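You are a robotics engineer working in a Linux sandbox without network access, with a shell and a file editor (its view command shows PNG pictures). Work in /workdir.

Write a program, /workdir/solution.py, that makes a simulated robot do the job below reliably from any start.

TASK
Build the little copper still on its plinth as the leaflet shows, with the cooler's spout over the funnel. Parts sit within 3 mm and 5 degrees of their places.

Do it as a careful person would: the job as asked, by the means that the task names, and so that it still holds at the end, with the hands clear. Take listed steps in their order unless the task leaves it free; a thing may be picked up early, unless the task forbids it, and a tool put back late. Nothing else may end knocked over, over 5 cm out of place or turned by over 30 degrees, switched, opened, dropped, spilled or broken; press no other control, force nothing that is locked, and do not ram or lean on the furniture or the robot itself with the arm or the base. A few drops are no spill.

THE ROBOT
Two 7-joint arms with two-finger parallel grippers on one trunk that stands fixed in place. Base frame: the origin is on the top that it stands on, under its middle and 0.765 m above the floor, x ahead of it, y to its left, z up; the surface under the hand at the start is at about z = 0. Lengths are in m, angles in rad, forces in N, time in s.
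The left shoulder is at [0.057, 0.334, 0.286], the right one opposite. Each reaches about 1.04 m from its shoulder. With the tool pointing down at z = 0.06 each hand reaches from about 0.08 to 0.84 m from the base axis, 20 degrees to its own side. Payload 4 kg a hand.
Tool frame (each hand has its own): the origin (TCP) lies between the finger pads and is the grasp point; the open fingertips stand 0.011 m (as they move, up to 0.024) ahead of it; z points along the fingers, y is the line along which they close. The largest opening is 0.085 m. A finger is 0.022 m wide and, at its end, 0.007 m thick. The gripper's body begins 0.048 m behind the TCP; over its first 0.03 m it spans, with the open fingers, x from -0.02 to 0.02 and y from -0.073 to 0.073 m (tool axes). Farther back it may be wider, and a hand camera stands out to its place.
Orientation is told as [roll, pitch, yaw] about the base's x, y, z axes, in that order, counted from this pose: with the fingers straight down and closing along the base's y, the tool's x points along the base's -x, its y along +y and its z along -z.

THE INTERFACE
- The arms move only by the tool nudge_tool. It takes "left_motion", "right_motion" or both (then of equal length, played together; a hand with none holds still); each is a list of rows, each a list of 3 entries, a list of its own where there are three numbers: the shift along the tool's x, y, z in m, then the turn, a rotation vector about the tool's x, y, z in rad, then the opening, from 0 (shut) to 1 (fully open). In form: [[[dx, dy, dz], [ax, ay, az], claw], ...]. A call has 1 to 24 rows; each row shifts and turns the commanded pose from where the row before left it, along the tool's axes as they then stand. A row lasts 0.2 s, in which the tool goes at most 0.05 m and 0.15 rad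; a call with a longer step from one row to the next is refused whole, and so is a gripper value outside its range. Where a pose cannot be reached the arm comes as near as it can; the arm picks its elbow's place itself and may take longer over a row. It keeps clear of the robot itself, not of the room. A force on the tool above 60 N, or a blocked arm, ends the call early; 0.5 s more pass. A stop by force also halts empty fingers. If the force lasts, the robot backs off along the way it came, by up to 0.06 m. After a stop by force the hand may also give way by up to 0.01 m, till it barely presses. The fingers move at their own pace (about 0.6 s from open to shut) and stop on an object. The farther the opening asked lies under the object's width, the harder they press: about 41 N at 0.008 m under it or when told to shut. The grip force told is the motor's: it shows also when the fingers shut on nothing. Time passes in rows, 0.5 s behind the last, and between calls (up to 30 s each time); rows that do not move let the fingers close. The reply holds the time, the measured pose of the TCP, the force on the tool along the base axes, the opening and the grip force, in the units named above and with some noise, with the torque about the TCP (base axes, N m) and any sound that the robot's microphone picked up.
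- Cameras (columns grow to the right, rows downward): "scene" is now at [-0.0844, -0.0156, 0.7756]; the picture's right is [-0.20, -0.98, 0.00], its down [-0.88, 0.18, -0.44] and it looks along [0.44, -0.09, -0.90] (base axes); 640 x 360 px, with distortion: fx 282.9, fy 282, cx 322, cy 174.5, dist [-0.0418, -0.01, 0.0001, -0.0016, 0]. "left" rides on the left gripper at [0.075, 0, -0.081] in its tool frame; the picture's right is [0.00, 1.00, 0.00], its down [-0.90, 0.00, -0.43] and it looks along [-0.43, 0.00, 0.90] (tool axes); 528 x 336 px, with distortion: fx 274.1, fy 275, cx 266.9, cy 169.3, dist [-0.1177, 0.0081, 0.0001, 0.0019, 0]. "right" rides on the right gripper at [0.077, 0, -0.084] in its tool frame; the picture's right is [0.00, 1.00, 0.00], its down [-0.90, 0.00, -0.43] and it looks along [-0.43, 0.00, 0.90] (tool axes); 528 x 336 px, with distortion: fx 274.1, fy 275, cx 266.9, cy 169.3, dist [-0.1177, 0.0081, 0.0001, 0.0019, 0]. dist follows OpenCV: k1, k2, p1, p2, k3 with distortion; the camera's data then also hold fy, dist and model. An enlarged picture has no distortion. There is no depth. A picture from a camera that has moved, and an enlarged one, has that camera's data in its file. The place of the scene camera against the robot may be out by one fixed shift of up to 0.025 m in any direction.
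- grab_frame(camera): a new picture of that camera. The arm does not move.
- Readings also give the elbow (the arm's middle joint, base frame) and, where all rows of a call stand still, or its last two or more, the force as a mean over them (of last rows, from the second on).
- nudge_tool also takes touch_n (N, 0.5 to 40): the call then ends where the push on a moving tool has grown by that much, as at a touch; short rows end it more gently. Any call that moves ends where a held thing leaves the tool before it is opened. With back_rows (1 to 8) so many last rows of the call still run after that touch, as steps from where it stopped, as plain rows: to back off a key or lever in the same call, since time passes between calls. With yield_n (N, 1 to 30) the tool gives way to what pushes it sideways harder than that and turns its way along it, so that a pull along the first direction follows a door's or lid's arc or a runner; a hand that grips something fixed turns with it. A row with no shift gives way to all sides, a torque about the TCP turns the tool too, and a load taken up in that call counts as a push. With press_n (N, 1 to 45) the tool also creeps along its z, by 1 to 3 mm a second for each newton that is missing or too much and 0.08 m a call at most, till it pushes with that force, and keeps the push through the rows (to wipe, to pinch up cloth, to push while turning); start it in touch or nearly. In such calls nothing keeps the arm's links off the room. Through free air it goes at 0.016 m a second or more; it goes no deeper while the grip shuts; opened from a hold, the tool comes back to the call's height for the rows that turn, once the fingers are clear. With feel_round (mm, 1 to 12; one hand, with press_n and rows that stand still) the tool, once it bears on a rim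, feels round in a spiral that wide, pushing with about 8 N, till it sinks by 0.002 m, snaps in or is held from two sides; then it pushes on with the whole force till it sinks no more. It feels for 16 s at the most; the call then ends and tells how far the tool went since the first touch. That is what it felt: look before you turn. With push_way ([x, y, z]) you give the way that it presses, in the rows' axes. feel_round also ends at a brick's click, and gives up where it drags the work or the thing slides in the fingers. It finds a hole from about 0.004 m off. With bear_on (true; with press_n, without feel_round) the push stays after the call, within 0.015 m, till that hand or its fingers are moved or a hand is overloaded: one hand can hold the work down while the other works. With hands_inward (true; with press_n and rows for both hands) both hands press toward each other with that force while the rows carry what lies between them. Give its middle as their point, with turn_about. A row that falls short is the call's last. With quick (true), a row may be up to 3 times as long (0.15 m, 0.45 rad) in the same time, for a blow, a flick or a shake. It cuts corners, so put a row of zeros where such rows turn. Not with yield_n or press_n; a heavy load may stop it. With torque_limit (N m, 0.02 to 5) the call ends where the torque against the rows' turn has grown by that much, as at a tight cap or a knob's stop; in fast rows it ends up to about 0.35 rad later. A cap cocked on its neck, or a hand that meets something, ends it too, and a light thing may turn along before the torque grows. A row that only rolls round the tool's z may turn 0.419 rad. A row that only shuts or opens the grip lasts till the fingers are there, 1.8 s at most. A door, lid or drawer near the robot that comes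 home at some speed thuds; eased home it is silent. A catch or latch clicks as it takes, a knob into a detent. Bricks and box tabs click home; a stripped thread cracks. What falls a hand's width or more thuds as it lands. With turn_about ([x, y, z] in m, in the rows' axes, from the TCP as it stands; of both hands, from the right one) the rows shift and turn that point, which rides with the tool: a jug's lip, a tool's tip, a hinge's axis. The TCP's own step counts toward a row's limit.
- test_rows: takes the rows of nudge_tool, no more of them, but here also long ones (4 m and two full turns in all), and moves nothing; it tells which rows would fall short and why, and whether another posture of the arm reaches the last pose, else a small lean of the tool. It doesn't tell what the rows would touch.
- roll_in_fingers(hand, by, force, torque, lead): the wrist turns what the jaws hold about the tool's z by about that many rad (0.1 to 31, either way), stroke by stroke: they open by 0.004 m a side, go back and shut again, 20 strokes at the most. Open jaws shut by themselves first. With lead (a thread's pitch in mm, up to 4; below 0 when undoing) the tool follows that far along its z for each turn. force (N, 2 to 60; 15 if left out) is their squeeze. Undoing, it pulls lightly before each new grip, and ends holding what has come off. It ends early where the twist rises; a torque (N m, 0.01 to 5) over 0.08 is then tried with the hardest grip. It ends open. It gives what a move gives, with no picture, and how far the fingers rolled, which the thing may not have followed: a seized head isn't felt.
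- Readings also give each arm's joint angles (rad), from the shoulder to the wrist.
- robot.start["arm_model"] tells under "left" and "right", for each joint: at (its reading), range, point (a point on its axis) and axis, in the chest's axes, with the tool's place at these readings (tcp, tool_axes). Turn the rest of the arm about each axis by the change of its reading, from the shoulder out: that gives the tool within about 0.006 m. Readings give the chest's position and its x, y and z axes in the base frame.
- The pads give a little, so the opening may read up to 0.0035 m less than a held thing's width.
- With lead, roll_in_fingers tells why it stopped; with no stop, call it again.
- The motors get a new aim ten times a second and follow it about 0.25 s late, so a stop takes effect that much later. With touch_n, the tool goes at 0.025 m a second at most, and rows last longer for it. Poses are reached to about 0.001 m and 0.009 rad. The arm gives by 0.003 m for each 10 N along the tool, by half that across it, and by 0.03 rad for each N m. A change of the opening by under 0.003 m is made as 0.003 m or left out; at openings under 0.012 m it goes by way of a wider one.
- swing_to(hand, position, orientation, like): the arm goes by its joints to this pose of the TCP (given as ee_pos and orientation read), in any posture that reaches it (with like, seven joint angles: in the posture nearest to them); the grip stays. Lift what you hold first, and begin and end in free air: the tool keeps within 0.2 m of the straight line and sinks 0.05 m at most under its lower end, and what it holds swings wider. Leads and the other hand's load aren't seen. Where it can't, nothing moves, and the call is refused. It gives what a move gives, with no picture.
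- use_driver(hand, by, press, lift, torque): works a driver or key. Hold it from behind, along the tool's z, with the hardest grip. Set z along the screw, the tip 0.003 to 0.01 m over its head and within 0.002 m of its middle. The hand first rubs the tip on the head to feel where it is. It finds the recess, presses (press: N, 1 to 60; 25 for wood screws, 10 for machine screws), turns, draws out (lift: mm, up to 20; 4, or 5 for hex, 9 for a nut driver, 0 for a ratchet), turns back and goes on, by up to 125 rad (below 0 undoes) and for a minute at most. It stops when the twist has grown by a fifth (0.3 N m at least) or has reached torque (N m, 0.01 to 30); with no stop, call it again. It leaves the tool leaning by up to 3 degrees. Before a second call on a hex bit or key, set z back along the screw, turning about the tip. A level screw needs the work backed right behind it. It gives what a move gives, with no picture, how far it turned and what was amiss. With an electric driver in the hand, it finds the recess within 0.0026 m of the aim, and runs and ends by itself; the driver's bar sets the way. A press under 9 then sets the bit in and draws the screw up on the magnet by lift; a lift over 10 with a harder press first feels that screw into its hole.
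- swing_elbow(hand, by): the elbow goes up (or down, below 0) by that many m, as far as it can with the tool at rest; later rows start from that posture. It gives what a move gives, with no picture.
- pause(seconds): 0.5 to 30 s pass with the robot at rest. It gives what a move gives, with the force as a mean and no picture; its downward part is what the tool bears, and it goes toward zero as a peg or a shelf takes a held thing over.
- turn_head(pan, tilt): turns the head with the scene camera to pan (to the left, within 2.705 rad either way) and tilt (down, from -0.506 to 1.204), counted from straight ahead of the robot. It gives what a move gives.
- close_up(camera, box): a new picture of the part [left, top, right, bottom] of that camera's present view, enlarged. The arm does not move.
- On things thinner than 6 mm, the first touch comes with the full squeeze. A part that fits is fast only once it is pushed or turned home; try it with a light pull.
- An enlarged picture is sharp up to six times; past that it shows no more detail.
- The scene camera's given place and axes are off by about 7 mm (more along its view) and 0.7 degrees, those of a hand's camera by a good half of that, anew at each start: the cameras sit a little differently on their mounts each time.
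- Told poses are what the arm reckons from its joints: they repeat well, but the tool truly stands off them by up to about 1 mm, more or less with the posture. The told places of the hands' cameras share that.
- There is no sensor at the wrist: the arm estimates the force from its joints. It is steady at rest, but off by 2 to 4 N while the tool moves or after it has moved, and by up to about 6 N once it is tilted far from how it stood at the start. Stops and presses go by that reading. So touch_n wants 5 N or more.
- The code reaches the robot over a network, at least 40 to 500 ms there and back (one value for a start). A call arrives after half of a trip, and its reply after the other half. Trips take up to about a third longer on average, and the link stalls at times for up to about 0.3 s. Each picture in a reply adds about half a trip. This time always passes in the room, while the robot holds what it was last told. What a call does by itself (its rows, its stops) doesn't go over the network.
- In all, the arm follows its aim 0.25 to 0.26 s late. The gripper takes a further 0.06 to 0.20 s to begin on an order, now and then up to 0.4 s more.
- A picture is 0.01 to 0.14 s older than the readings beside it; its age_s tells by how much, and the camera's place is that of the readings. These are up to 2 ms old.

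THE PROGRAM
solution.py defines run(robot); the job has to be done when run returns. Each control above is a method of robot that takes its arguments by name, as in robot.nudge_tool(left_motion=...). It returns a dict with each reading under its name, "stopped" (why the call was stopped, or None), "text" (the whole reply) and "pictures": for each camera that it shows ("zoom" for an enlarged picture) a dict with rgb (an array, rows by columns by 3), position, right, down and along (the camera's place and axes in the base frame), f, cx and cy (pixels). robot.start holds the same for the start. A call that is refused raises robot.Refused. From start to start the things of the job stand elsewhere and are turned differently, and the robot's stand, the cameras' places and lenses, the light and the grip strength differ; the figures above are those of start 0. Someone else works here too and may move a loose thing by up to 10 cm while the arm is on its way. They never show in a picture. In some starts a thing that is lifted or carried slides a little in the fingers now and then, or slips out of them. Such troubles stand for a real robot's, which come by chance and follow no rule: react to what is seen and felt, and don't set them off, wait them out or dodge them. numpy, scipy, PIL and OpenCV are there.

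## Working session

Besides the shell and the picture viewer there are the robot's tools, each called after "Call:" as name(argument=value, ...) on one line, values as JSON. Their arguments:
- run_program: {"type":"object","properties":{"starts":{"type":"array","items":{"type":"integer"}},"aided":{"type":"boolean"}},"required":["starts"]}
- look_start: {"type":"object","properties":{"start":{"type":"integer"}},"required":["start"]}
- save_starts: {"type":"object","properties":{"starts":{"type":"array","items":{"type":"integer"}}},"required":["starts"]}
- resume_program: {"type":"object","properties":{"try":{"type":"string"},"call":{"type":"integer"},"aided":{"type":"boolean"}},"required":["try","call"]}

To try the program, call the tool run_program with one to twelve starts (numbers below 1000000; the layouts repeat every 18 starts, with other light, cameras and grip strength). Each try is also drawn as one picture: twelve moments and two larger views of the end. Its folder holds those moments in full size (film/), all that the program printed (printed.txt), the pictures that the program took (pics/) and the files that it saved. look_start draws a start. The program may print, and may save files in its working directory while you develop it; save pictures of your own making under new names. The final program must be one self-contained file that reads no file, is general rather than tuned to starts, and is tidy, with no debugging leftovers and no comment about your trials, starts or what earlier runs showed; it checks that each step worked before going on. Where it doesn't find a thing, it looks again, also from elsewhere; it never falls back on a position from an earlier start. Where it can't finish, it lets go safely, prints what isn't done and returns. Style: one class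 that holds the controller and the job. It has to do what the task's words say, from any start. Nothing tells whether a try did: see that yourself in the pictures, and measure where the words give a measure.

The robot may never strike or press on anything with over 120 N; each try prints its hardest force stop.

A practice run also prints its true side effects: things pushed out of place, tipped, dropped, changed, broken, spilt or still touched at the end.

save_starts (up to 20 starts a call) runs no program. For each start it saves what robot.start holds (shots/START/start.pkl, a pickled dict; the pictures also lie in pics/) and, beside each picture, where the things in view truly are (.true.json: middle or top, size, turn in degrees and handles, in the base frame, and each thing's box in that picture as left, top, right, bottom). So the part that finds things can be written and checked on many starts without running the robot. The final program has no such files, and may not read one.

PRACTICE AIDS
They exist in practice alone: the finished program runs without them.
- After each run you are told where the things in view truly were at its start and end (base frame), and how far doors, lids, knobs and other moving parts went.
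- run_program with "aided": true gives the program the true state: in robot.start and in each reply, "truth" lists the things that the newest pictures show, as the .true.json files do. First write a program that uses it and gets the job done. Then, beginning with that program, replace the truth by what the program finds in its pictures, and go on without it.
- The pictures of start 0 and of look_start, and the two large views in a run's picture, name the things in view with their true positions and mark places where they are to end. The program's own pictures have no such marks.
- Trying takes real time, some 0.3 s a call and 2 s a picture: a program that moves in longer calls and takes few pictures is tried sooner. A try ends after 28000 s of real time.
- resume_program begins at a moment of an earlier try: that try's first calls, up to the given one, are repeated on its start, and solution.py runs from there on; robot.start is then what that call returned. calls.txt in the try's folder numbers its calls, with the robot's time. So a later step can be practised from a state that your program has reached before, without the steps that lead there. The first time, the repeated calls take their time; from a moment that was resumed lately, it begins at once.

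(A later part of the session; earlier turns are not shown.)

```bash
cd /workdir; ls; wc -l dev/p*.py; cat dev/build.sh
```

```text
dev
pics
runs
shots
solution.py
start0
   88 dev/p0_head.py
  176 dev/p1_bodies.py
  231 dev/p2_fit.py
  119 dev/p3_kit.py
  209 dev/p4_search.py
  116 dev/p5_arm.py
  299 dev/p6_plan.py
  495 dev/p7_job.py
   21 dev/plantest.py
   17 dev/prof.py
 1771 total
#!/bin/sh
# dev/build.sh [dev]: joins the pieces into solution.py, with the logging tail if asked
cd /workdir && cat dev/p[0-9]_*.py > solution.py
[ "$1" = dev ] && cat dev/tail.py >> solution.py
python -c "import solution" && wc -l solution.py; rm -rf __pycache__
```

```bash
cd /workdir; cat dev/p0_head.py dev/p1*.py
```

```text
"""Builds the little copper still on its plinth, in the order of its leaflet.

Every thing is described by a model of its shape. The hand cameras find it by
fitting the model's visible edges to their pictures; the same models serve to
plan grips and paths that touch nothing else. Lengths in the tables are in mm,
all others in m. A pose is a 4 x 4 matrix in the robot's base frame.
"""
from collections import Counter
from contextlib import suppress
from functools import cache
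from itertools import chain, product
from types import SimpleNamespace as Record

import cv2
import numpy as np
from scipy import ndimage
from scipy.spatial import ConvexHull, cKDTree
from scipy.spatial.transform import Rotation

MM = 0.001
DEG = np.pi / 180
UP = np.array([0.0, 0.0, 1.0])


# ---------------------------------------------------------------- geometry

def unit(v):
    return v / np.maximum(np.linalg.norm(v, axis=-1, keepdims=True), 1e-12)


def pose_of(position=(0, 0, 0), turn=(0, 0, 0)):
    """The pose with this position, turned by a rotation vector."""
    pose = np.eye(4)
    pose[:3, :3] = Rotation.from_rotvec(np.array(turn, float)).as_matrix()
    pose[:3, 3] = position
    return pose


def spun(angle):
    return pose_of(turn=UP * angle)


def shifted(pose, by):
    out = pose.copy()
    out[..., :3, 3] += by
    return out


def to_world(pose, points):
    """Points of a pose's frame in the frame above it; poses may be stacked."""
    points = np.asarray(points)
    if pose.ndim == 2:
        return points @ pose[:3, :3].T + pose[:3, 3]
    return points @ np.swapaxes(pose[:, :3, :3], 1, 2) + pose[:, None, :3, 3]


def to_local(pose, points):
    return (points - pose[:3, 3]) @ pose[:3, :3]


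def twisted(pose, twist, pivot):
    """The pose shifted by twist[:3] and turned by twist[3:] about a point."""
    return pose_of(pivot + twist[:3], twist[3:]) @ shifted(pose, -pivot)


def turn_between(a, b):
    """The rotation vector that takes pose a's axes to pose b's."""
    return Rotation.from_matrix(b[:3, :3] @ a[:3, :3].T).as_rotvec()


def angle_between(u, v):
    return np.arccos(np.clip(np.sum(unit(u) * unit(v), axis=-1), -1, 1))


def heading(pose):
    return np.arctan2(pose[1, 0], pose[0, 0])


def wrapped(angle):
    return (angle + np.pi) % (2 * np.pi) - np.pi


def resampled(line, step):
    """Evenly spaced points along a polyline."""
    run = np.r_[0, np.cumsum(np.linalg.norm(np.diff(line, axis=0), axis=1))]
    at = np.linspace(0, run[-1], max(2, int(np.ceil(run[-1] / step)) + 1))
    return np.stack([np.interp(at, run, c) for c in line.T], axis=1)


# ------------------------------------------------------------------ bodies
# A body gives its signed distance from points, the edges that it shows to an
# eye (points with tangents), and points on its surface.

EDGE_STEP = 1.5 * MM
CREASE = 39 * DEG


def table_distance(table, low, cell, points):
    """Looks distances up in a grid, and extends it beyond its border."""
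    at = (points - low) / cell
    inside = np.clip(at, 0, np.array(table.shape) - 1)
    near = table[tuple(np.moveaxis((inside + 0.5).astype(np.intp), -1, 0))]
    at -= inside
    beyond = np.einsum("...i,...i", at, at) * cell ** 2
    return np.where(beyond > 0, np.sqrt(near ** 2 + beyond), near)


def lathe(outline, at=(0, 0, 0), marks=()):
    """A turned body. The outline (radius, height) runs outward along the
    bottom, up the outside and back; marks are corners where the colour changes."""
    corner, at = np.array(outline, float) * MM, np.array(at, float) * MM
    side = np.roll(corner, -1, axis=0) - corner
    after = unit(np.c_[side[:, 1], -side[:, 0]])
    before = np.roll(after, 1, axis=0)
    bend = np.arctan2(before[:, 0] * after[:, 1] - before[:, 1] * after[:, 0],
                      np.sum(before * after, axis=1))
    sharp = np.abs(bend) > CREASE
    sharp[list(marks)] = True

    counts = np.ceil(2 * np.pi * corner[:, 0] / EDGE_STEP).astype(int)
    ring = np.repeat(np.arange(len(corner)), counts)
    angle = np.concatenate([np.arange(n) * 2 * np.pi / max(n, 1) for n in counts])
    radial = np.c_[np.cos(angle), np.sin(angle), 0 * angle]
    circles = radial * corner[ring, :1] + UP * corner[ring, 1:]

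    counts = np.round(np.linalg.norm(side, axis=1) / EDGE_STEP).astype(int) * (after[:, 0] > 0.05)
    wall = np.repeat(np.arange(len(corner)), counts)
    share = np.concatenate([(np.arange(n) + 0.5) / max(n, 1) for n in counts])
    flank = corner[wall] + side[wall] * share[:, None]

    cell, low = 0.25 * MM, np.array([0, corner[:, 1].min() - 0.04])
    size = np.ceil((corner.max(axis=0) + 0.04 - low) / cell).astype(int)
    solid = np.zeros(size, np.uint8)
    cv2.fillPoly(solid, [np.round((corner - low)[:, ::-1] / cell).astype(np.int32)], 1)
    table = cell * np.where(solid, 1 - ndimage.distance_transform_edt(solid),
                            ndimage.distance_transform_edt(1 - solid)).astype(np.float32)

    def distance(points):
        p = points - at
        return table_distance(table, low, cell, np.stack([np.hypot(p[..., 0], p[..., 1]), p[..., 2]], -1))

    def edges(eye):
        eye = eye - at
        sight = np.c_[radial @ eye - corner[ring, 0], eye[2] - corner[ring, 1]]
        faces = [np.sum(sight * n[ring], axis=1) > 0 for n in (before, after)]
        shown = np.where(bend[ring] > 0, (faces[0] != faces[1]) | (sharp[ring] & faces[0]),
                         sharp[ring] & faces[0] & faces[1])
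        points, tangents = [circles[shown]], [np.cross(UP, radial[shown])]
        n = after[wall]
        graze = (n[:, 0] * flank[:, 0] - n[:, 1] * (eye[2] - flank[:, 1])) / (n[:, 0] * np.hypot(*eye[:2]) + 1e-9)
        shown = np.abs(graze) < 1
        for sign in (-1, 1):
            a = np.arctan2(eye[1], eye[0]) + sign * np.arccos(graze[shown])
            out = np.c_[np.cos(a), np.sin(a), 0 * a]
            points.append(out * flank[shown, :1] + UP * flank[shown, 1:])
            tangents.append(UP * n[shown, :1] - out * n[shown, 1:])
        return np.vstack(points) + at, np.vstack(tangents)

    line = np.vstack([corner, resampled(corner, 5 * MM)])
    skin = [[r * np.cos(a), r * np.sin(a), z] for r, z in line
            for a in np.linspace(0, 2 * np.pi, 4 * int(1 + r / (3.5 * MM)), endpoint=False)]
    return Record(distance=distance, edges=edges, skin=np.array(skin) + at)


def bezier(*controls):
    """Points on the Bezier curve of these control points."""
    points, share = np.array(controls, float)[:, None], np.linspace(0, 1, 33)[:, None]
    while len(points) > 1:
        points = points[:-1] * (1 - share) + points[1:] * share
    return points[0]


def tube(course, radius):
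    """A round tube along a polyline."""
    centre, radius = resampled(np.array(course, float) * MM, EDGE_STEP), radius * MM
    along = unit(np.gradient(centre, axis=0))

    cell, low = 1.0 * MM, centre.min(axis=0) - 0.018
    size = np.ceil((centre.max(axis=0) + 0.018 - low) / cell).astype(int)
    grid = low + cell * np.moveaxis(np.indices(size), 0, -1)
    table = np.array([cKDTree(centre).query(sheet)[0] - radius + 0.3 * cell for sheet in grid], np.float32)

    def edges(eye):
        sight = unit(eye - centre)
        shown = np.abs(np.sum(sight * along, axis=1)) < 0.9
        across = radius * unit(np.cross(along, sight))[shown]
        return np.vstack([centre[shown] + across, centre[shown] - across]), np.vstack([along[shown]] * 2)

    a = unit(np.cross(along, [0.1, 1.0, 0.1]))
    b = np.cross(along, a)
    skin = np.vstack([(centre + radius * way)[::4] for way in (a, -a, b, -b)])
    return Record(distance=lambda points: table_distance(table, low, cell, points), edges=edges, skin=skin)


def block(low, high, step=4, shows_edges=True):
    """A box; it shows the edges of its top, and its skin has this spacing."""
    low, high = np.array(low, float) * MM, np.array(high, float) * MM
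    (x0, y0, _), (x1, y1, z) = low, high
    corner = np.array([[x0, y0, z], [x1, y0, z], [x1, y1, z], [x0, y1, z], [x0, y0, z]])
    sides = [resampled(corner[i:i + 2], step * MM)[1:-1] for i in range(4)] if shows_edges else [np.zeros((0, 3))]
    points = np.vstack(sides)
    tangents = np.vstack([np.zeros_like(s) + unit(corner[i + 1] - corner[i]) for i, s in enumerate(sides)])

    def distance(p):
        out = np.maximum(low - p, p - high)
        far = np.maximum(out, 0)
        return np.sqrt(np.einsum("...i,...i", far, far)) + np.minimum(out.max(axis=-1), 0)

    ticks = [np.linspace(a, b, 2 + int((b - a) / (step * MM))) for a, b in zip(low, high)]
    grid = np.stack(np.meshgrid(*ticks), -1).reshape(-1, 3)
    return Record(distance=distance, edges=lambda eye: (points, tangents), skin=grid[distance(grid) > -1e-6])


def placed(body, pose):
    """A body put at a pose in its thing's frame."""
    def edges(eye):
        points, tangents = body.edges(to_local(pose, eye))
        return to_world(pose, points), tangents @ pose[:3, :3].T

    return Record(distance=lambda points: body.distance(to_local(pose, points)), edges=edges, skin=to_world(pose, body.skin))


def shape_of(*bodies, **traits):
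    """Bodies joined into the shape of one thing."""
    skin = np.vstack([b.skin for b in bodies])
    low, high = skin.min(axis=0), skin.max(axis=0)
    centre = (low + high) / 2
    traits = {"round": len(bodies) == 1, "templates": {}, "grips": [], "grip_frames": [np.eye(4)] * 2, "slack": 3.5 * MM, "telltale": None, **traits}
    return Record(bodies=bodies, skin=skin, low=low, high=high, centre=centre,
                  reach=np.linalg.norm(skin - centre, axis=1).max(), **traits)


def posed(shape, axes, centre):
    """The pose that gives a shape these axes and this centre."""
    return np.vstack([np.c_[axes, centre - axes @ shape.centre], [0, 0, 0, 1]])


def distance_to(shape, points):
    return np.min([body.distance(points) for body in shape.bodies], axis=0)


def hidden_by(shape, pose, points, eye, step, depth):
    """Which points the shape hides from the eye, by more than this depth."""
    points, eye = to_local(pose, points), to_local(pose, eye)
    sight = unit(eye - points) + 1e-9
    walls = (shape.low + depth - points) / sight, (shape.high - depth - points) / sight
    first = np.maximum(np.minimum(*walls).max(axis=1), step)
    last = np.minimum(np.maximum(*walls).min(axis=1), np.linalg.norm(eye - points, axis=1))
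    near = np.flatnonzero(last > first)
    hidden = np.zeros(len(points), bool)
    if len(near):
        count = int((last - first)[near].max() / step) + 2
        way = np.linspace(first[near], last[near], count, axis=1)
        probes = points[near, None] + way[..., None] * sight[near, None]
        hidden[near] = distance_to(shape, probes).min(axis=1) < -depth
    return hidden


def visible_edges(shape, eye):
    """The edge points and tangents that an eye in the shape's frame sees."""
    points, tangents = (np.vstack(x) for x in zip(*[body.edges(eye) for body in shape.bodies]))
    shown = ~hidden_by(shape, np.eye(4), points, eye, 1.0 * MM, 0.2 * MM)
    return points[shown], tangents[shown]
```

```bash
cd /workdir; cat dev/p2*.py dev/p3*.py
```

```text
# ------------------------------------------------------------ model fitting
# A view is a picture with its camera's pose (x right, y down, z along), the
# products of its colour gradients, and the things that may hide others in it.

EDGE_CONTRAST = 0.012
POINTS_ALIKE = 8
MAX_ZOOM = 2.2
FLOORS = (0, 8 * MM, 22 * MM)  # the table, a tray's mat, the plinth
MOUNT_SPREAD = [4 * MM, 4 * MM, 8 * MM, 0.007, 0.007, 0.007]
ARM_SPREAD = [0.4 * MM] * 3 + [0.001] * 3


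def camera_pose(picture):
    axes = Rotation.from_matrix(np.array([picture["right"], picture["down"], picture["along"]]).T)
    return pose_of(picture["position"], axes.as_rotvec())


def zoom_box(lens, camera, points):
    """The box of a camera's picture that holds these points, in the picture's own proportions."""
    size = np.array(lens["rgb"].shape[1::-1])
    local = to_local(camera, points)
    flat = np.clip(local[:, :2] / np.maximum(local[:, 2:], 0.02), -1.2, 1.2)
    square = np.sum(flat ** 2, axis=1, keepdims=True)
    pixels = lens["f"] * flat * (1 + lens["dist"][0] * square + lens["dist"][1] * square ** 2) + [lens["cx"], lens["cy"]]
    low, high = np.clip(pixels.min(axis=0) - 12, 0, size), np.clip(pixels.max(axis=0) + 12, 0, size)
    half = size / 2 * max(*((high - low) / size), 1 / MAX_ZOOM)
    middle = np.clip((low + high) / 2, half, size - half)
    return np.round(np.r_[middle - half, middle + half]).astype(int).tolist()


def view_of(picture, camera, **more):
    rgb = cv2.GaussianBlur(picture["rgb"].astype(np.float32), (0, 0), 0.7)
    gx, gy = (cv2.Scharr(rgb, cv2.CV_32F, *way) / 32 for way in ((1, 0), (0, 1)))
    light = cv2.GaussianBlur(rgb.mean(axis=2), (0, 0), 5) + 40
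    tensor = np.dstack([(a * b).mean(axis=2) for a, b in ((gx, gx), (gx, gy), (gy, gy))]) / light[..., None] ** 2
    more = {"blockers": [], "response": None, **more}
    return Record(rgb=picture["rgb"], tensor=tensor, camera=camera, f=picture["f"],
                  middle=np.array([picture["cx"], picture["cy"]]), size=np.array(rgb.shape[1::-1]), **more)


def project(view, points):
    """Pixels and depths of points in a view."""
    p = to_local(view.camera, points)
    depth = np.maximum(p[..., 2], 1e-3)
    return view.f * p[..., :2] / depth[..., None] + view.middle, depth


def in_frame(view, pixels, border=3):
    return np.all((pixels > border) & (pixels < view.size - 1 - border), axis=-1)


def expected_edges(view, shape, pose, others=()):
    """The shape's edge points that the view should show, with their tangents."""
    eye = view.camera[:3, 3]
    pixel, depth = project(view, to_world(pose, shape.centre))
    if depth < 0.03 or not in_frame(view, pixel, -view.f * shape.reach / depth):
        return np.zeros((0, 3)), np.zeros((0, 3))
    points, tangents = visible_edges(shape, to_local(pose, eye))
    points, tangents = to_world(pose, points), tangents @ pose[:3, :3].T
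    shown = in_frame(view, project(view, points)[0])
    sight = to_world(pose, shape.centre) - eye
    for other, where, depth in [*view.blockers, *((s, p, 0.4 * MM) for s, p in others)]:
        offset = to_world(where, other.centre) - eye
        offset -= sight * min(offset @ sight / (sight @ sight), 1)
        if offset @ offset < (shape.reach + other.reach) ** 2:
            shown[shown] = ~hidden_by(other, where, points[shown], eye, 2.5 * MM, depth)
    return points[shown], tangents[shown]


def edge_evidence(view, points, tangents, reach):
    """Searches the picture across each expected edge, this far either way.

    Gives the offsets (m) and strengths (0 to 1) of the edges met, how a shift
    of the point moves it across its edge, and the size of a pixel there."""
    pixels, depth = project(view, points)
    along = unit(project(view, points + 1e-4 * tangents)[0] - pixels)
    across = np.c_[-along[:, 1], along[:, 0]]
    scale = depth / view.f
    half = int(reach / np.median(scale)) + 4
    ticks = np.arange(-half, half + 1)
    where = (pixels[:, None] + ticks[:, None] * across[:, None]).astype(np.float32)
    xx, xy, yy = np.moveaxis(cv2.remap(view.tensor, where, None, cv2.INTER_CUBIC), -1, 0)
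    nx, ny = across[:, :1], across[:, 1:]
    square = np.maximum(xx * nx * nx + 2 * xy * nx * ny + yy * ny * ny, 0)
    slope = np.sqrt(square)
    left, right = np.roll(slope, 1, axis=1), np.roll(slope, -1, axis=1)
    peak = (slope > left) & (slope >= right) & (square > 0.8 * (xx + yy))
    peak[:, [0, -1]] = False
    sharp = slope - ndimage.grey_opening(slope, size=(1, 9))
    strength = peak * sharp ** 2 / (sharp ** 2 + EDGE_CONTRAST ** 2)
    offset = (ticks + peak * 0.5 * (right - left) / np.maximum(2 * slope - left - right, 1e-9)) * scale[:, None]
    best = np.argsort(-strength, axis=1)[:, :6]
    slant = -np.sum(across * (pixels - view.middle), axis=1) / view.f
    normal = np.c_[across, slant] @ view.camera[:3, :3].T
    return np.take_along_axis(offset, best, 1), np.take_along_axis(strength, best, 1), normal, scale


def gather_evidence(views, shape, pose, others, reach):
    """The edge evidence of all views, or None if they show too little of the shape."""
    found = []
    for view in views:
        points, tangents = expected_edges(view, shape, pose, others)
        if len(points) > 5:
            found.append((*edge_evidence(view, points, tangents, reach), points))
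    if not found:
        return None
    offset, strength, normal, scale, points = (np.concatenate(x) for x in zip(*found))
    pivot = to_world(pose, shape.centre)
    arm = np.cross(points - pivot, normal)
    if shape.telltale:  # its spin is read from that piece alone
        arm -= np.outer(arm @ pose[:3, 2], pose[:3, 2])
    return Record(offset=offset, strength=strength, scale=scale, pivot=pivot, lever=np.c_[normal, arm])


def nearest_edges(evidence, moved, tolerance):
    """For each point, the offset and the weight of the edge that suits it best."""
    spread = np.maximum(tolerance, 0.7 * evidence.scale)[:, None]
    weight = evidence.strength * np.exp(-0.5 * ((evidence.offset - moved[:, None]) / spread) ** 2)
    best = weight.argmax(axis=1)[:, None]
    return np.take_along_axis(evidence.offset, best, 1)[:, 0], weight.max(axis=1)


def search_twist(evidence, spread, reach):
    """The twist that lays most of the expected edges on real ones, by sampling."""
    rng = np.random.default_rng(0)
    use = rng.permutation(len(evidence.scale))[:500]
    ticks = np.linspace(-reach, reach, 81)
    gap = ticks[:, None] - evidence.offset[use, None]
    lever, rows = evidence.lever[use] * 40 / reach, np.arange(len(use)) * 81
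    best = np.zeros((1, 6))
    for shrink in (1.0, 0.5, 0.25, 0.12):
        tolerance = np.maximum(0.2 * reach * shrink, 0.7 * evidence.scale[use])[:, None, None]
        field = (evidence.strength[use, None] * np.exp(-0.5 * (gap / tolerance) ** 2)).max(axis=2)
        field[:, [0, -1]] = 0
        tries = np.vstack([best, rng.choice(best, 800) + rng.normal(size=(800, 6)) * spread * shrink])
        cells = np.clip(tries @ lever.T + 40.5, 0, 80).astype(np.intp)
        best = tries[np.argsort(-field.ravel()[cells + rows].sum(axis=1))[:12]]
    return best[0]


def fit_pose(views, shape, pose, shift, turn, others=(), rounds=2):
    """Fits a pose that is good to about this shift (m) and turn (rad) to the views.

    The result's support is the share of the expected edges that was found."""
    spread = np.r_[np.ones(3) * shift, np.ones(3) * turn]
    prior, done = np.diag(1 / spread ** 2), np.zeros(6)
    for step in range(rounds + 2):
        searching = step < rounds
        scope = spread * 0.4 ** step
        reach = max(searching * (2 * scope[:3].max() + scope[3:].max() * shape.reach), 1.2 * MM)
        evidence = gather_evidence(views, shape, pose, others, reach)
        if evidence is None:
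            return Record(pose=pose, support=0.0, count=0)
        twist = search_twist(evidence, scope, reach) if searching else np.zeros(6)
        for tolerance in (0.4 * MM, 0.3 * MM, 0.2 * MM, 0.2 * MM):
            offset, weight = nearest_edges(evidence, evidence.lever @ twist, tolerance)
            weighted = evidence.lever.T * weight / (POINTS_ALIKE * np.maximum(evidence.scale, 0.3 * MM) ** 2)
            information = weighted @ evidence.lever
            twist = np.linalg.solve(information + prior, weighted @ offset - prior @ done)
        pose, done = twisted(pose, twist, evidence.pivot), done + twist
    weight = nearest_edges(evidence, evidence.lever @ twist, 0.3 * MM)[1]
    return Record(pose=pose, support=weight.mean(), count=len(weight), covariance=np.linalg.inv(information + prior))


def fit_resting(views, shape, pose, shift, turn, others):
    """Fits a loose part. It is taken to rest on the floor that it is close to,
    and to stand upright if that suits the views as well."""
    def on_floor(pose, tilt):
        lowest = to_world(pose, shape.skin)[:, 2].min()
        floor = min(FLOORS, key=lambda z: abs(z - lowest))
        sink = (lowest - floor) * (abs(lowest - floor) < 3.5 * MM)
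        sight = views[-1].camera[:3, 3] - to_world(pose, shape.centre)
        pose = shifted(pose, -sink * (sight / sight[2] if len(views) == 1 else UP))
        return fit_pose(views, shape, pose, [1.2 * MM, 1.2 * MM, 0.05 * MM if sink else 1.2 * MM], [tilt, tilt, 0.03], others)

    fit = on_floor(fit_pose(views, shape, pose, shift, turn, others).pose, 0.02)
    if angle_between(fit.pose[:3, 2], UP) > 35 * DEG:
        return fit
    top = np.r_[shape.centre[:2], 0.8 * shape.high[2]]
    upright = on_floor(pose_of(to_world(fit.pose, top), UP * heading(fit.pose)) @ pose_of(-top), 0.001)
    return upright if upright.support > fit.support - (0.1 if angle_between(pose[:3, 2], UP) < 0.5 * DEG else 0.03) else fit


def fit_held(view, shape, pose):
    """Fits a held part's pose in the tool's frame. One picture says little about
    its distance, so that is mostly kept, unless the part has slid in the fingers."""
    to_tool = np.linalg.inv(view.tool)
    blockers = [(other, to_tool @ where, depth) for other, where, depth in view.fingers]
    view = Record(**{**vars(view), "camera": to_tool @ view.camera, "blockers": blockers})
    fit = fit_pose([view], shape, pose, np.array([1.2, 0.6, 0.8]) * MM, [0.01, 0.025, 0.01])
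    slid = fit_pose([view], shape, pose, np.array([4, 1, 6]) * MM, [0.03, 0.15, 0.06], rounds=3)
    rise = (to_world(slid.pose, shape.centre) - to_world(pose, shape.centre)) @ to_tool[:3, 2]
    if slid.support > fit.support + (0.06 if rise < 1 * MM else 0.2):
        return slid
    centre = to_world(fit.pose, shape.centre)
    sight = unit(centre - view.camera[:3, 3])
    gap = (centre - to_world(pose, shape.centre)) @ sight
    fit.pose = shifted(fit.pose, -sight * np.clip(0.7 * gap, -MM, MM))
    return fit


def calibrate(views, shape, pose):
    """Finds how far each camera sits off its told mount, from the views of a shape
    that stands level on the table. Turns the views' cameras to suit, and gives
    the corrections and the shape's pose."""
    corrections = {view.hand: np.eye(4) for view in views}
    hands = list(corrections)
    prior = np.diag(np.r_[0.02, 0.02, 0.2 * MM, 0.001, 0.001, 0.1, MOUNT_SPREAD * len(hands)] ** -2.0)
    done = np.zeros(len(prior))
    for shift, turn, rounds in ((6 * MM, 0.02, 3), (2 * MM, 0.01, 1)):
        pivot, terms = to_world(pose, shape.centre), []
        for view in views:
            fit = fit_pose([view], shape, pose, shift, turn, rounds=rounds)
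            if fit.support > 0.45 and fit.count > 300:
                axes, eye, first = view.camera[:3, :3], view.camera[:3, 3], 6 + 6 * hands.index(view.hand)
                slope = np.eye(6, len(prior))
                slope[:, first:first + 6] = -np.block([[axes, np.cross(axes.T, pivot - eye).T], [0 * axes, axes]])
                gap = np.r_[to_world(fit.pose, shape.centre) - pivot, turn_between(pose, fit.pose)]
                terms.append((slope, gap, np.linalg.inv(fit.covariance + np.diag(np.square(ARM_SPREAD)))))
        trust = np.ones(len(terms))
        for _ in range(6):
            step = np.linalg.solve(prior + sum(t * a.T @ w @ a for t, (a, b, w) in zip(trust, terms)),
                                   sum(t * a.T @ w @ b for t, (a, b, w) in zip(trust, terms)) - prior @ done)
            trust = [1 / (1 + (a @ step - b) @ w @ (a @ step - b) / 12) for a, b, w in terms]
        pose, done = twisted(pose, step[:6], pivot), done + step
        for hand, twist in zip(hands, step[6:].reshape(-1, 2, 3)):
            corrections[hand] = corrections[hand] @ pose_of(*twist)
            for view in views:
                view.camera = view.camera @ pose_of(*twist * (view.hand == hand))
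    return corrections, pose, sum(trust)

# ----------------------------------------------------------------- the kit
# A part's frame has its origin under its middle and z up, as it stands in the
# still. grips lists the cylinders (foot, top, radius) that the pads may hold,
# and slack is how far its height in the fingers may be off.

def turned_part(outline, grips, marks=()):
    return shape_of(lathe(outline, marks=marks), grips=grips)


def coil_shape():
    angle = np.linspace(0, 10 * np.pi, 81)
    helix = np.c_[22 * np.cos(angle), 22 * np.sin(angle), 3.3 + 8.8 * angle / (2 * np.pi)]
    link = [(22, 0, 46.7), (14.2, 9.5, 51.8), (0, 0, 51)]
    socket = lathe([(0, 50), (3.8, 50), (9.6, 59.5), (9.6, 74), (7.5, 74), (5.7, 71), (5.7, 60), (0, 60)])
    return shape_of(socket, tube([*helix, *link[1:]], 2.6), grips=[(60, 74, 9.6), (8, 44, 24.6)],
                    telltale=shape_of(tube(link, 2.4)))


def tub_shape():
    body = lathe([(0, 0), (20, 0), (21.5, 2), (21.5, 7), (29, 7), (29, 67), (26.5, 67), (26.2, 65.5), (26.2, 11), (0, 11)])
    spout = tube(bezier((0, -29, 21.5), (0, -46, 18), (0, -62, 17), (0, -58, 2)), 2.6)
    return shape_of(body, spout, grips=[(30, 67, 29)], telltale=shape_of(spout))


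def pipe_shape():
    low_end = lathe([(0, 0), (3.8, 0), (5, 2), (5, 11), (8.5, 11), (8.5, 18), (5.8, 18), (5.8, 22), (0, 22)], at=(70, 0, 0))
    high_end = lathe([(0, 52), (3.8, 52), (5, 54), (5, 63), (8.5, 63), (8.5, 68.5), (8.1, 68.5), (8.1, 83), (5.1, 83),
                      (3.6, 80.5), (3.6, 69), (0, 69)], at=(-70, 0, 0))
    bow = tube(bezier((70, 0, 16), (68.3, 0, 60.5), (-8.3, 0, 92), (-62, 0, 72.5)), 5.7)
    frames = [pose_of((x * MM, 0, z * MM), (0, slope * DEG, 0)) for x, z, slope in ((-8, 76.3, 99), (62.6, 38.5, -32))]
    return shape_of(low_end, high_end, bow, grips=[(-11, 11, 5.7), (-9, 9, 5.7)], grip_frames=frames, slack=6 * MM)


def plinth_shape(outlined):
    rings = [lathe([(r, 0), (r + 4.5, 0), (r + 4.5, 4), (r + 3.45, 6.3), (r + 0.9, 6.3), (r, 4.5)], at=(x, y, 22))
             for r, x, y in ((20.5, -65, 21), (18.5, 75, 21), (18.5, 75, -37))]
    return shape_of(*rings, block((-130, -70, 0), (130, 70, 22), 1.5 if outlined else 10, shows_edges=outlined))


def tray_shape(*bushes):
    """A tray with its mat and its bushes (x, y, bore, radius, height)."""
    return shape_of(block((-140, -110, -20), (140, 110, 7.9), 6), block((-132, -102, 0), (132, 102, 8), 6),
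                    *[lathe([(bore, 0), (radius, 0), (radius, height), (bore + 1.5, height), (bore, height - 2)], at=(x, y, 8))
                      for x, y, bore, radius, height in bushes])


SHAPES = {
    "lamp": turned_part([(0, 0), (18.5, 0), (20, 2), (20, 18), (16, 22), (9, 22), (7.5, 19.7), (7.5, 11.5), (0, 11.5)],
                        [(7, 18, 20)]),
    "flask": turned_part([(0, 0), (16.5, 0), (18, 2), (18, 30), (9.5, 37.5), (9.5, 50), (7.5, 50), (5.5, 47), (5.5, 37.5),
                          (0, 37.5)], [(12, 30, 18), (38, 50, 9.5)]),
    "wick": turned_part([(0, 0), (5.5, 0), (7, 2), (7, 10), (12, 10), (12, 19), (3, 21), (3, 28), (2, 29), (0, 29)],
                        [(10, 19, 12)]),
    "funnel": turned_part([(0, 0), (4, 0), (5, 2), (5, 12), (9, 12), (16, 20), (16, 29), (14.4, 29), (14.4, 23), (12.5, 20),
                           (0, 14)], [(20, 29, 16), (2, 12, 5)]),
    "stove": turned_part([(26.5, 0), (29, 0), (29, 53), (26.5, 53), (25.5, 51.5), (25.5, 1.5)], [(20, 53, 29)]),
    "pedestal": turned_part([(0, 0), (16.5, 0), (18, 2), (18, 12), (11, 17), (11, 60), (26, 68), (26, 73), (26, 80), (23, 80),
                             (22, 78.5), (22, 72.5), (0, 72.5)], [(68, 80, 26), (20, 58, 11)], marks=[7]),
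    "boiler": turned_part([(0, 0), (23.5, 0), (25, 2), (25, 7), (33, 7), (41.5, 17), (45, 27), (45.6, 30), (45, 33), (42, 44),
                           (36.5, 50), (29, 57.5), (23, 57.5), (23, 73), (21.6, 75), (19.7, 75), (19.7, 55), (30, 45),
                           (0, 45)], [(58, 73, 23)]),
    "tub": tub_shape(),
    "seal": turned_part([(24.5, 0), (28, 0), (28, 9), (24.5, 9), (23.5, 7.5), (23.5, 1.5)], [(0, 9, 28)]),
    "coil": coil_shape(),
    "column": turned_part([(24.5, 0), (27, 0), (27, 46), (24.5, 46), (23.5, 44.5), (23.5, 1.5)], [(16, 46, 27)]),
    "basket": turned_part([(0, 0), (21, 0), (22.5, 2.3), (22.5, 24.8), (21, 24.8), (21, 24.4), (6, 24.4), (6, 49), (4, 51),
                           (0, 51)], [(36, 49, 6), (3, 24, 22.5)]),
    "head": turned_part([(19.3, 0), (21.7, 0), (23, 2), (23, 7), (26, 7), (29, 12), (29, 21), (28.5, 25), (23, 33.5),
                         (14.5, 40.5), (9.6, 46), (9.6, 59), (7.7, 59), (5.7, 56), (5.7, 45), (25, 24), (19.3, 7)],
                        [(46, 59, 9.6), (12, 22, 29)], marks=[10]),
    "pipe": pipe_shape(),
    "thermometer": turned_part([(0, 0), (2, 0), (3, 2), (3, 13), (12, 13), (13, 14), (13, 23), (0, 23)], [(14, 23, 13), (2, 13, 3)]),
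    "plinth": plinth_shape(outlined=False),
    "boiler tray": tray_shape((-110, -4, 7.5, 12, 10), (-35, -2, 3.5, 8, 13)),
    "cooler tray": tray_shape((-110, 6, 5.5, 10, 12), (115, 70, 5.5, 10, 63), (115, -70, 5.5, 10, 11)),
    "leaflet": shape_of(placed(block((0, -210, -4), (302, 210, 0), 10), pose_of((0, 0, 4.5 * MM), (0, -60 * DEG, 0))),
                        block((5, -210, 0), (190, 210, 4), 30, shows_edges=False)),
}
COLOURS = {
    "lamp": (140, 97, 58), "flask": (90, 90, 138), "wick": (180, 168, 166), "funnel": (192, 170, 158),
    "stove": (62, 52, 50), "pedestal": (126, 79, 55), "boiler": (152, 71, 43), "tub": (125, 46, 26),
    "seal": (190, 180, 173), "coil": (113, 94, 83), "column": (88, 45, 33), "basket": (118, 100, 133),
    "head": (139, 67, 46), "pipe": (144, 86, 51), "thermometer": (172, 162, 160),
}
OUTLINED_PLINTH = plinth_shape(outlined=True)
PLINTH_REGION = np.array([0.15, -0.25]), np.array([0.45, 0.25])
REVERSIBLE = ("stove", "seal", "column")
RESTING_TILTS = {  # degrees at which a part can be left on the table
    **dict.fromkeys(COLOURS, (0, 90, 180)), "wick": (0, 58, 90, 135), "funnel": (59, 90, 180), "pedestal": (0, 83, 180),
    "boiler": (0, 123, 180), "seal": (0,), "basket": (0, 90, 124), "head": (0, 119, 180), "pipe": (90, -90),
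    "thermometer": (52, 90, 180),
}
FURNITURE = {  # where to look for its centre
    "boiler tray": ((0.2, 0.08), (0.42, 0.46)),
    "cooler tray": ((0.2, -0.46), (0.42, -0.08)),
    "leaflet": ((0.46, -0.22), (0.7, 0.22)),
}

# The parts in the leaflet's order: how far each slides in, then the things that
# take it, each with a point of its own and the point of the part that meets it.
FOOT = (0, 0, 0)
SEATS = {
    "lamp": (7, ("plinth", (-65, 21, 22), FOOT)),
    "flask": (7, ("plinth", (75, -37, 22), FOOT)),
    "wick": (10, ("lamp", (0, 0, 22), (0, 0, 10))),
    "funnel": (12, ("flask", (0, 0, 50), (0, 0, 12))),
    "stove": (41, ("plinth", (-65, 21, 22), FOOT)),
    "pedestal": (7, ("plinth", (75, 21, 22), FOOT)),
    "boiler": (7, ("stove", (0, 0, 53), (0, 0, 7))),
    "tub": (7, ("pedestal", (0, 0, 80), (0, 0, 7))),
    "seal": (18, ("boiler", (0, 0, 57.5), FOOT)),
    "coil": (57, ("tub", (0, 0, 11), FOOT)),
    "column": (9, ("boiler", (0, 0, 66.5), FOOT)),
    "basket": (38, ("column", (0, 0, 8.5), FOOT)),
    "head": (7, ("column", (0, 0, 46), (0, 0, 7))),
    "pipe": (11, ("head", (0, 0, 59), (-70, 0, 63)), ("coil", (0, 0, 74), (70, 0, 11))),
    "thermometer": (13, ("pipe", (-70, 0, 83), (0, 0, 13))),
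}
```

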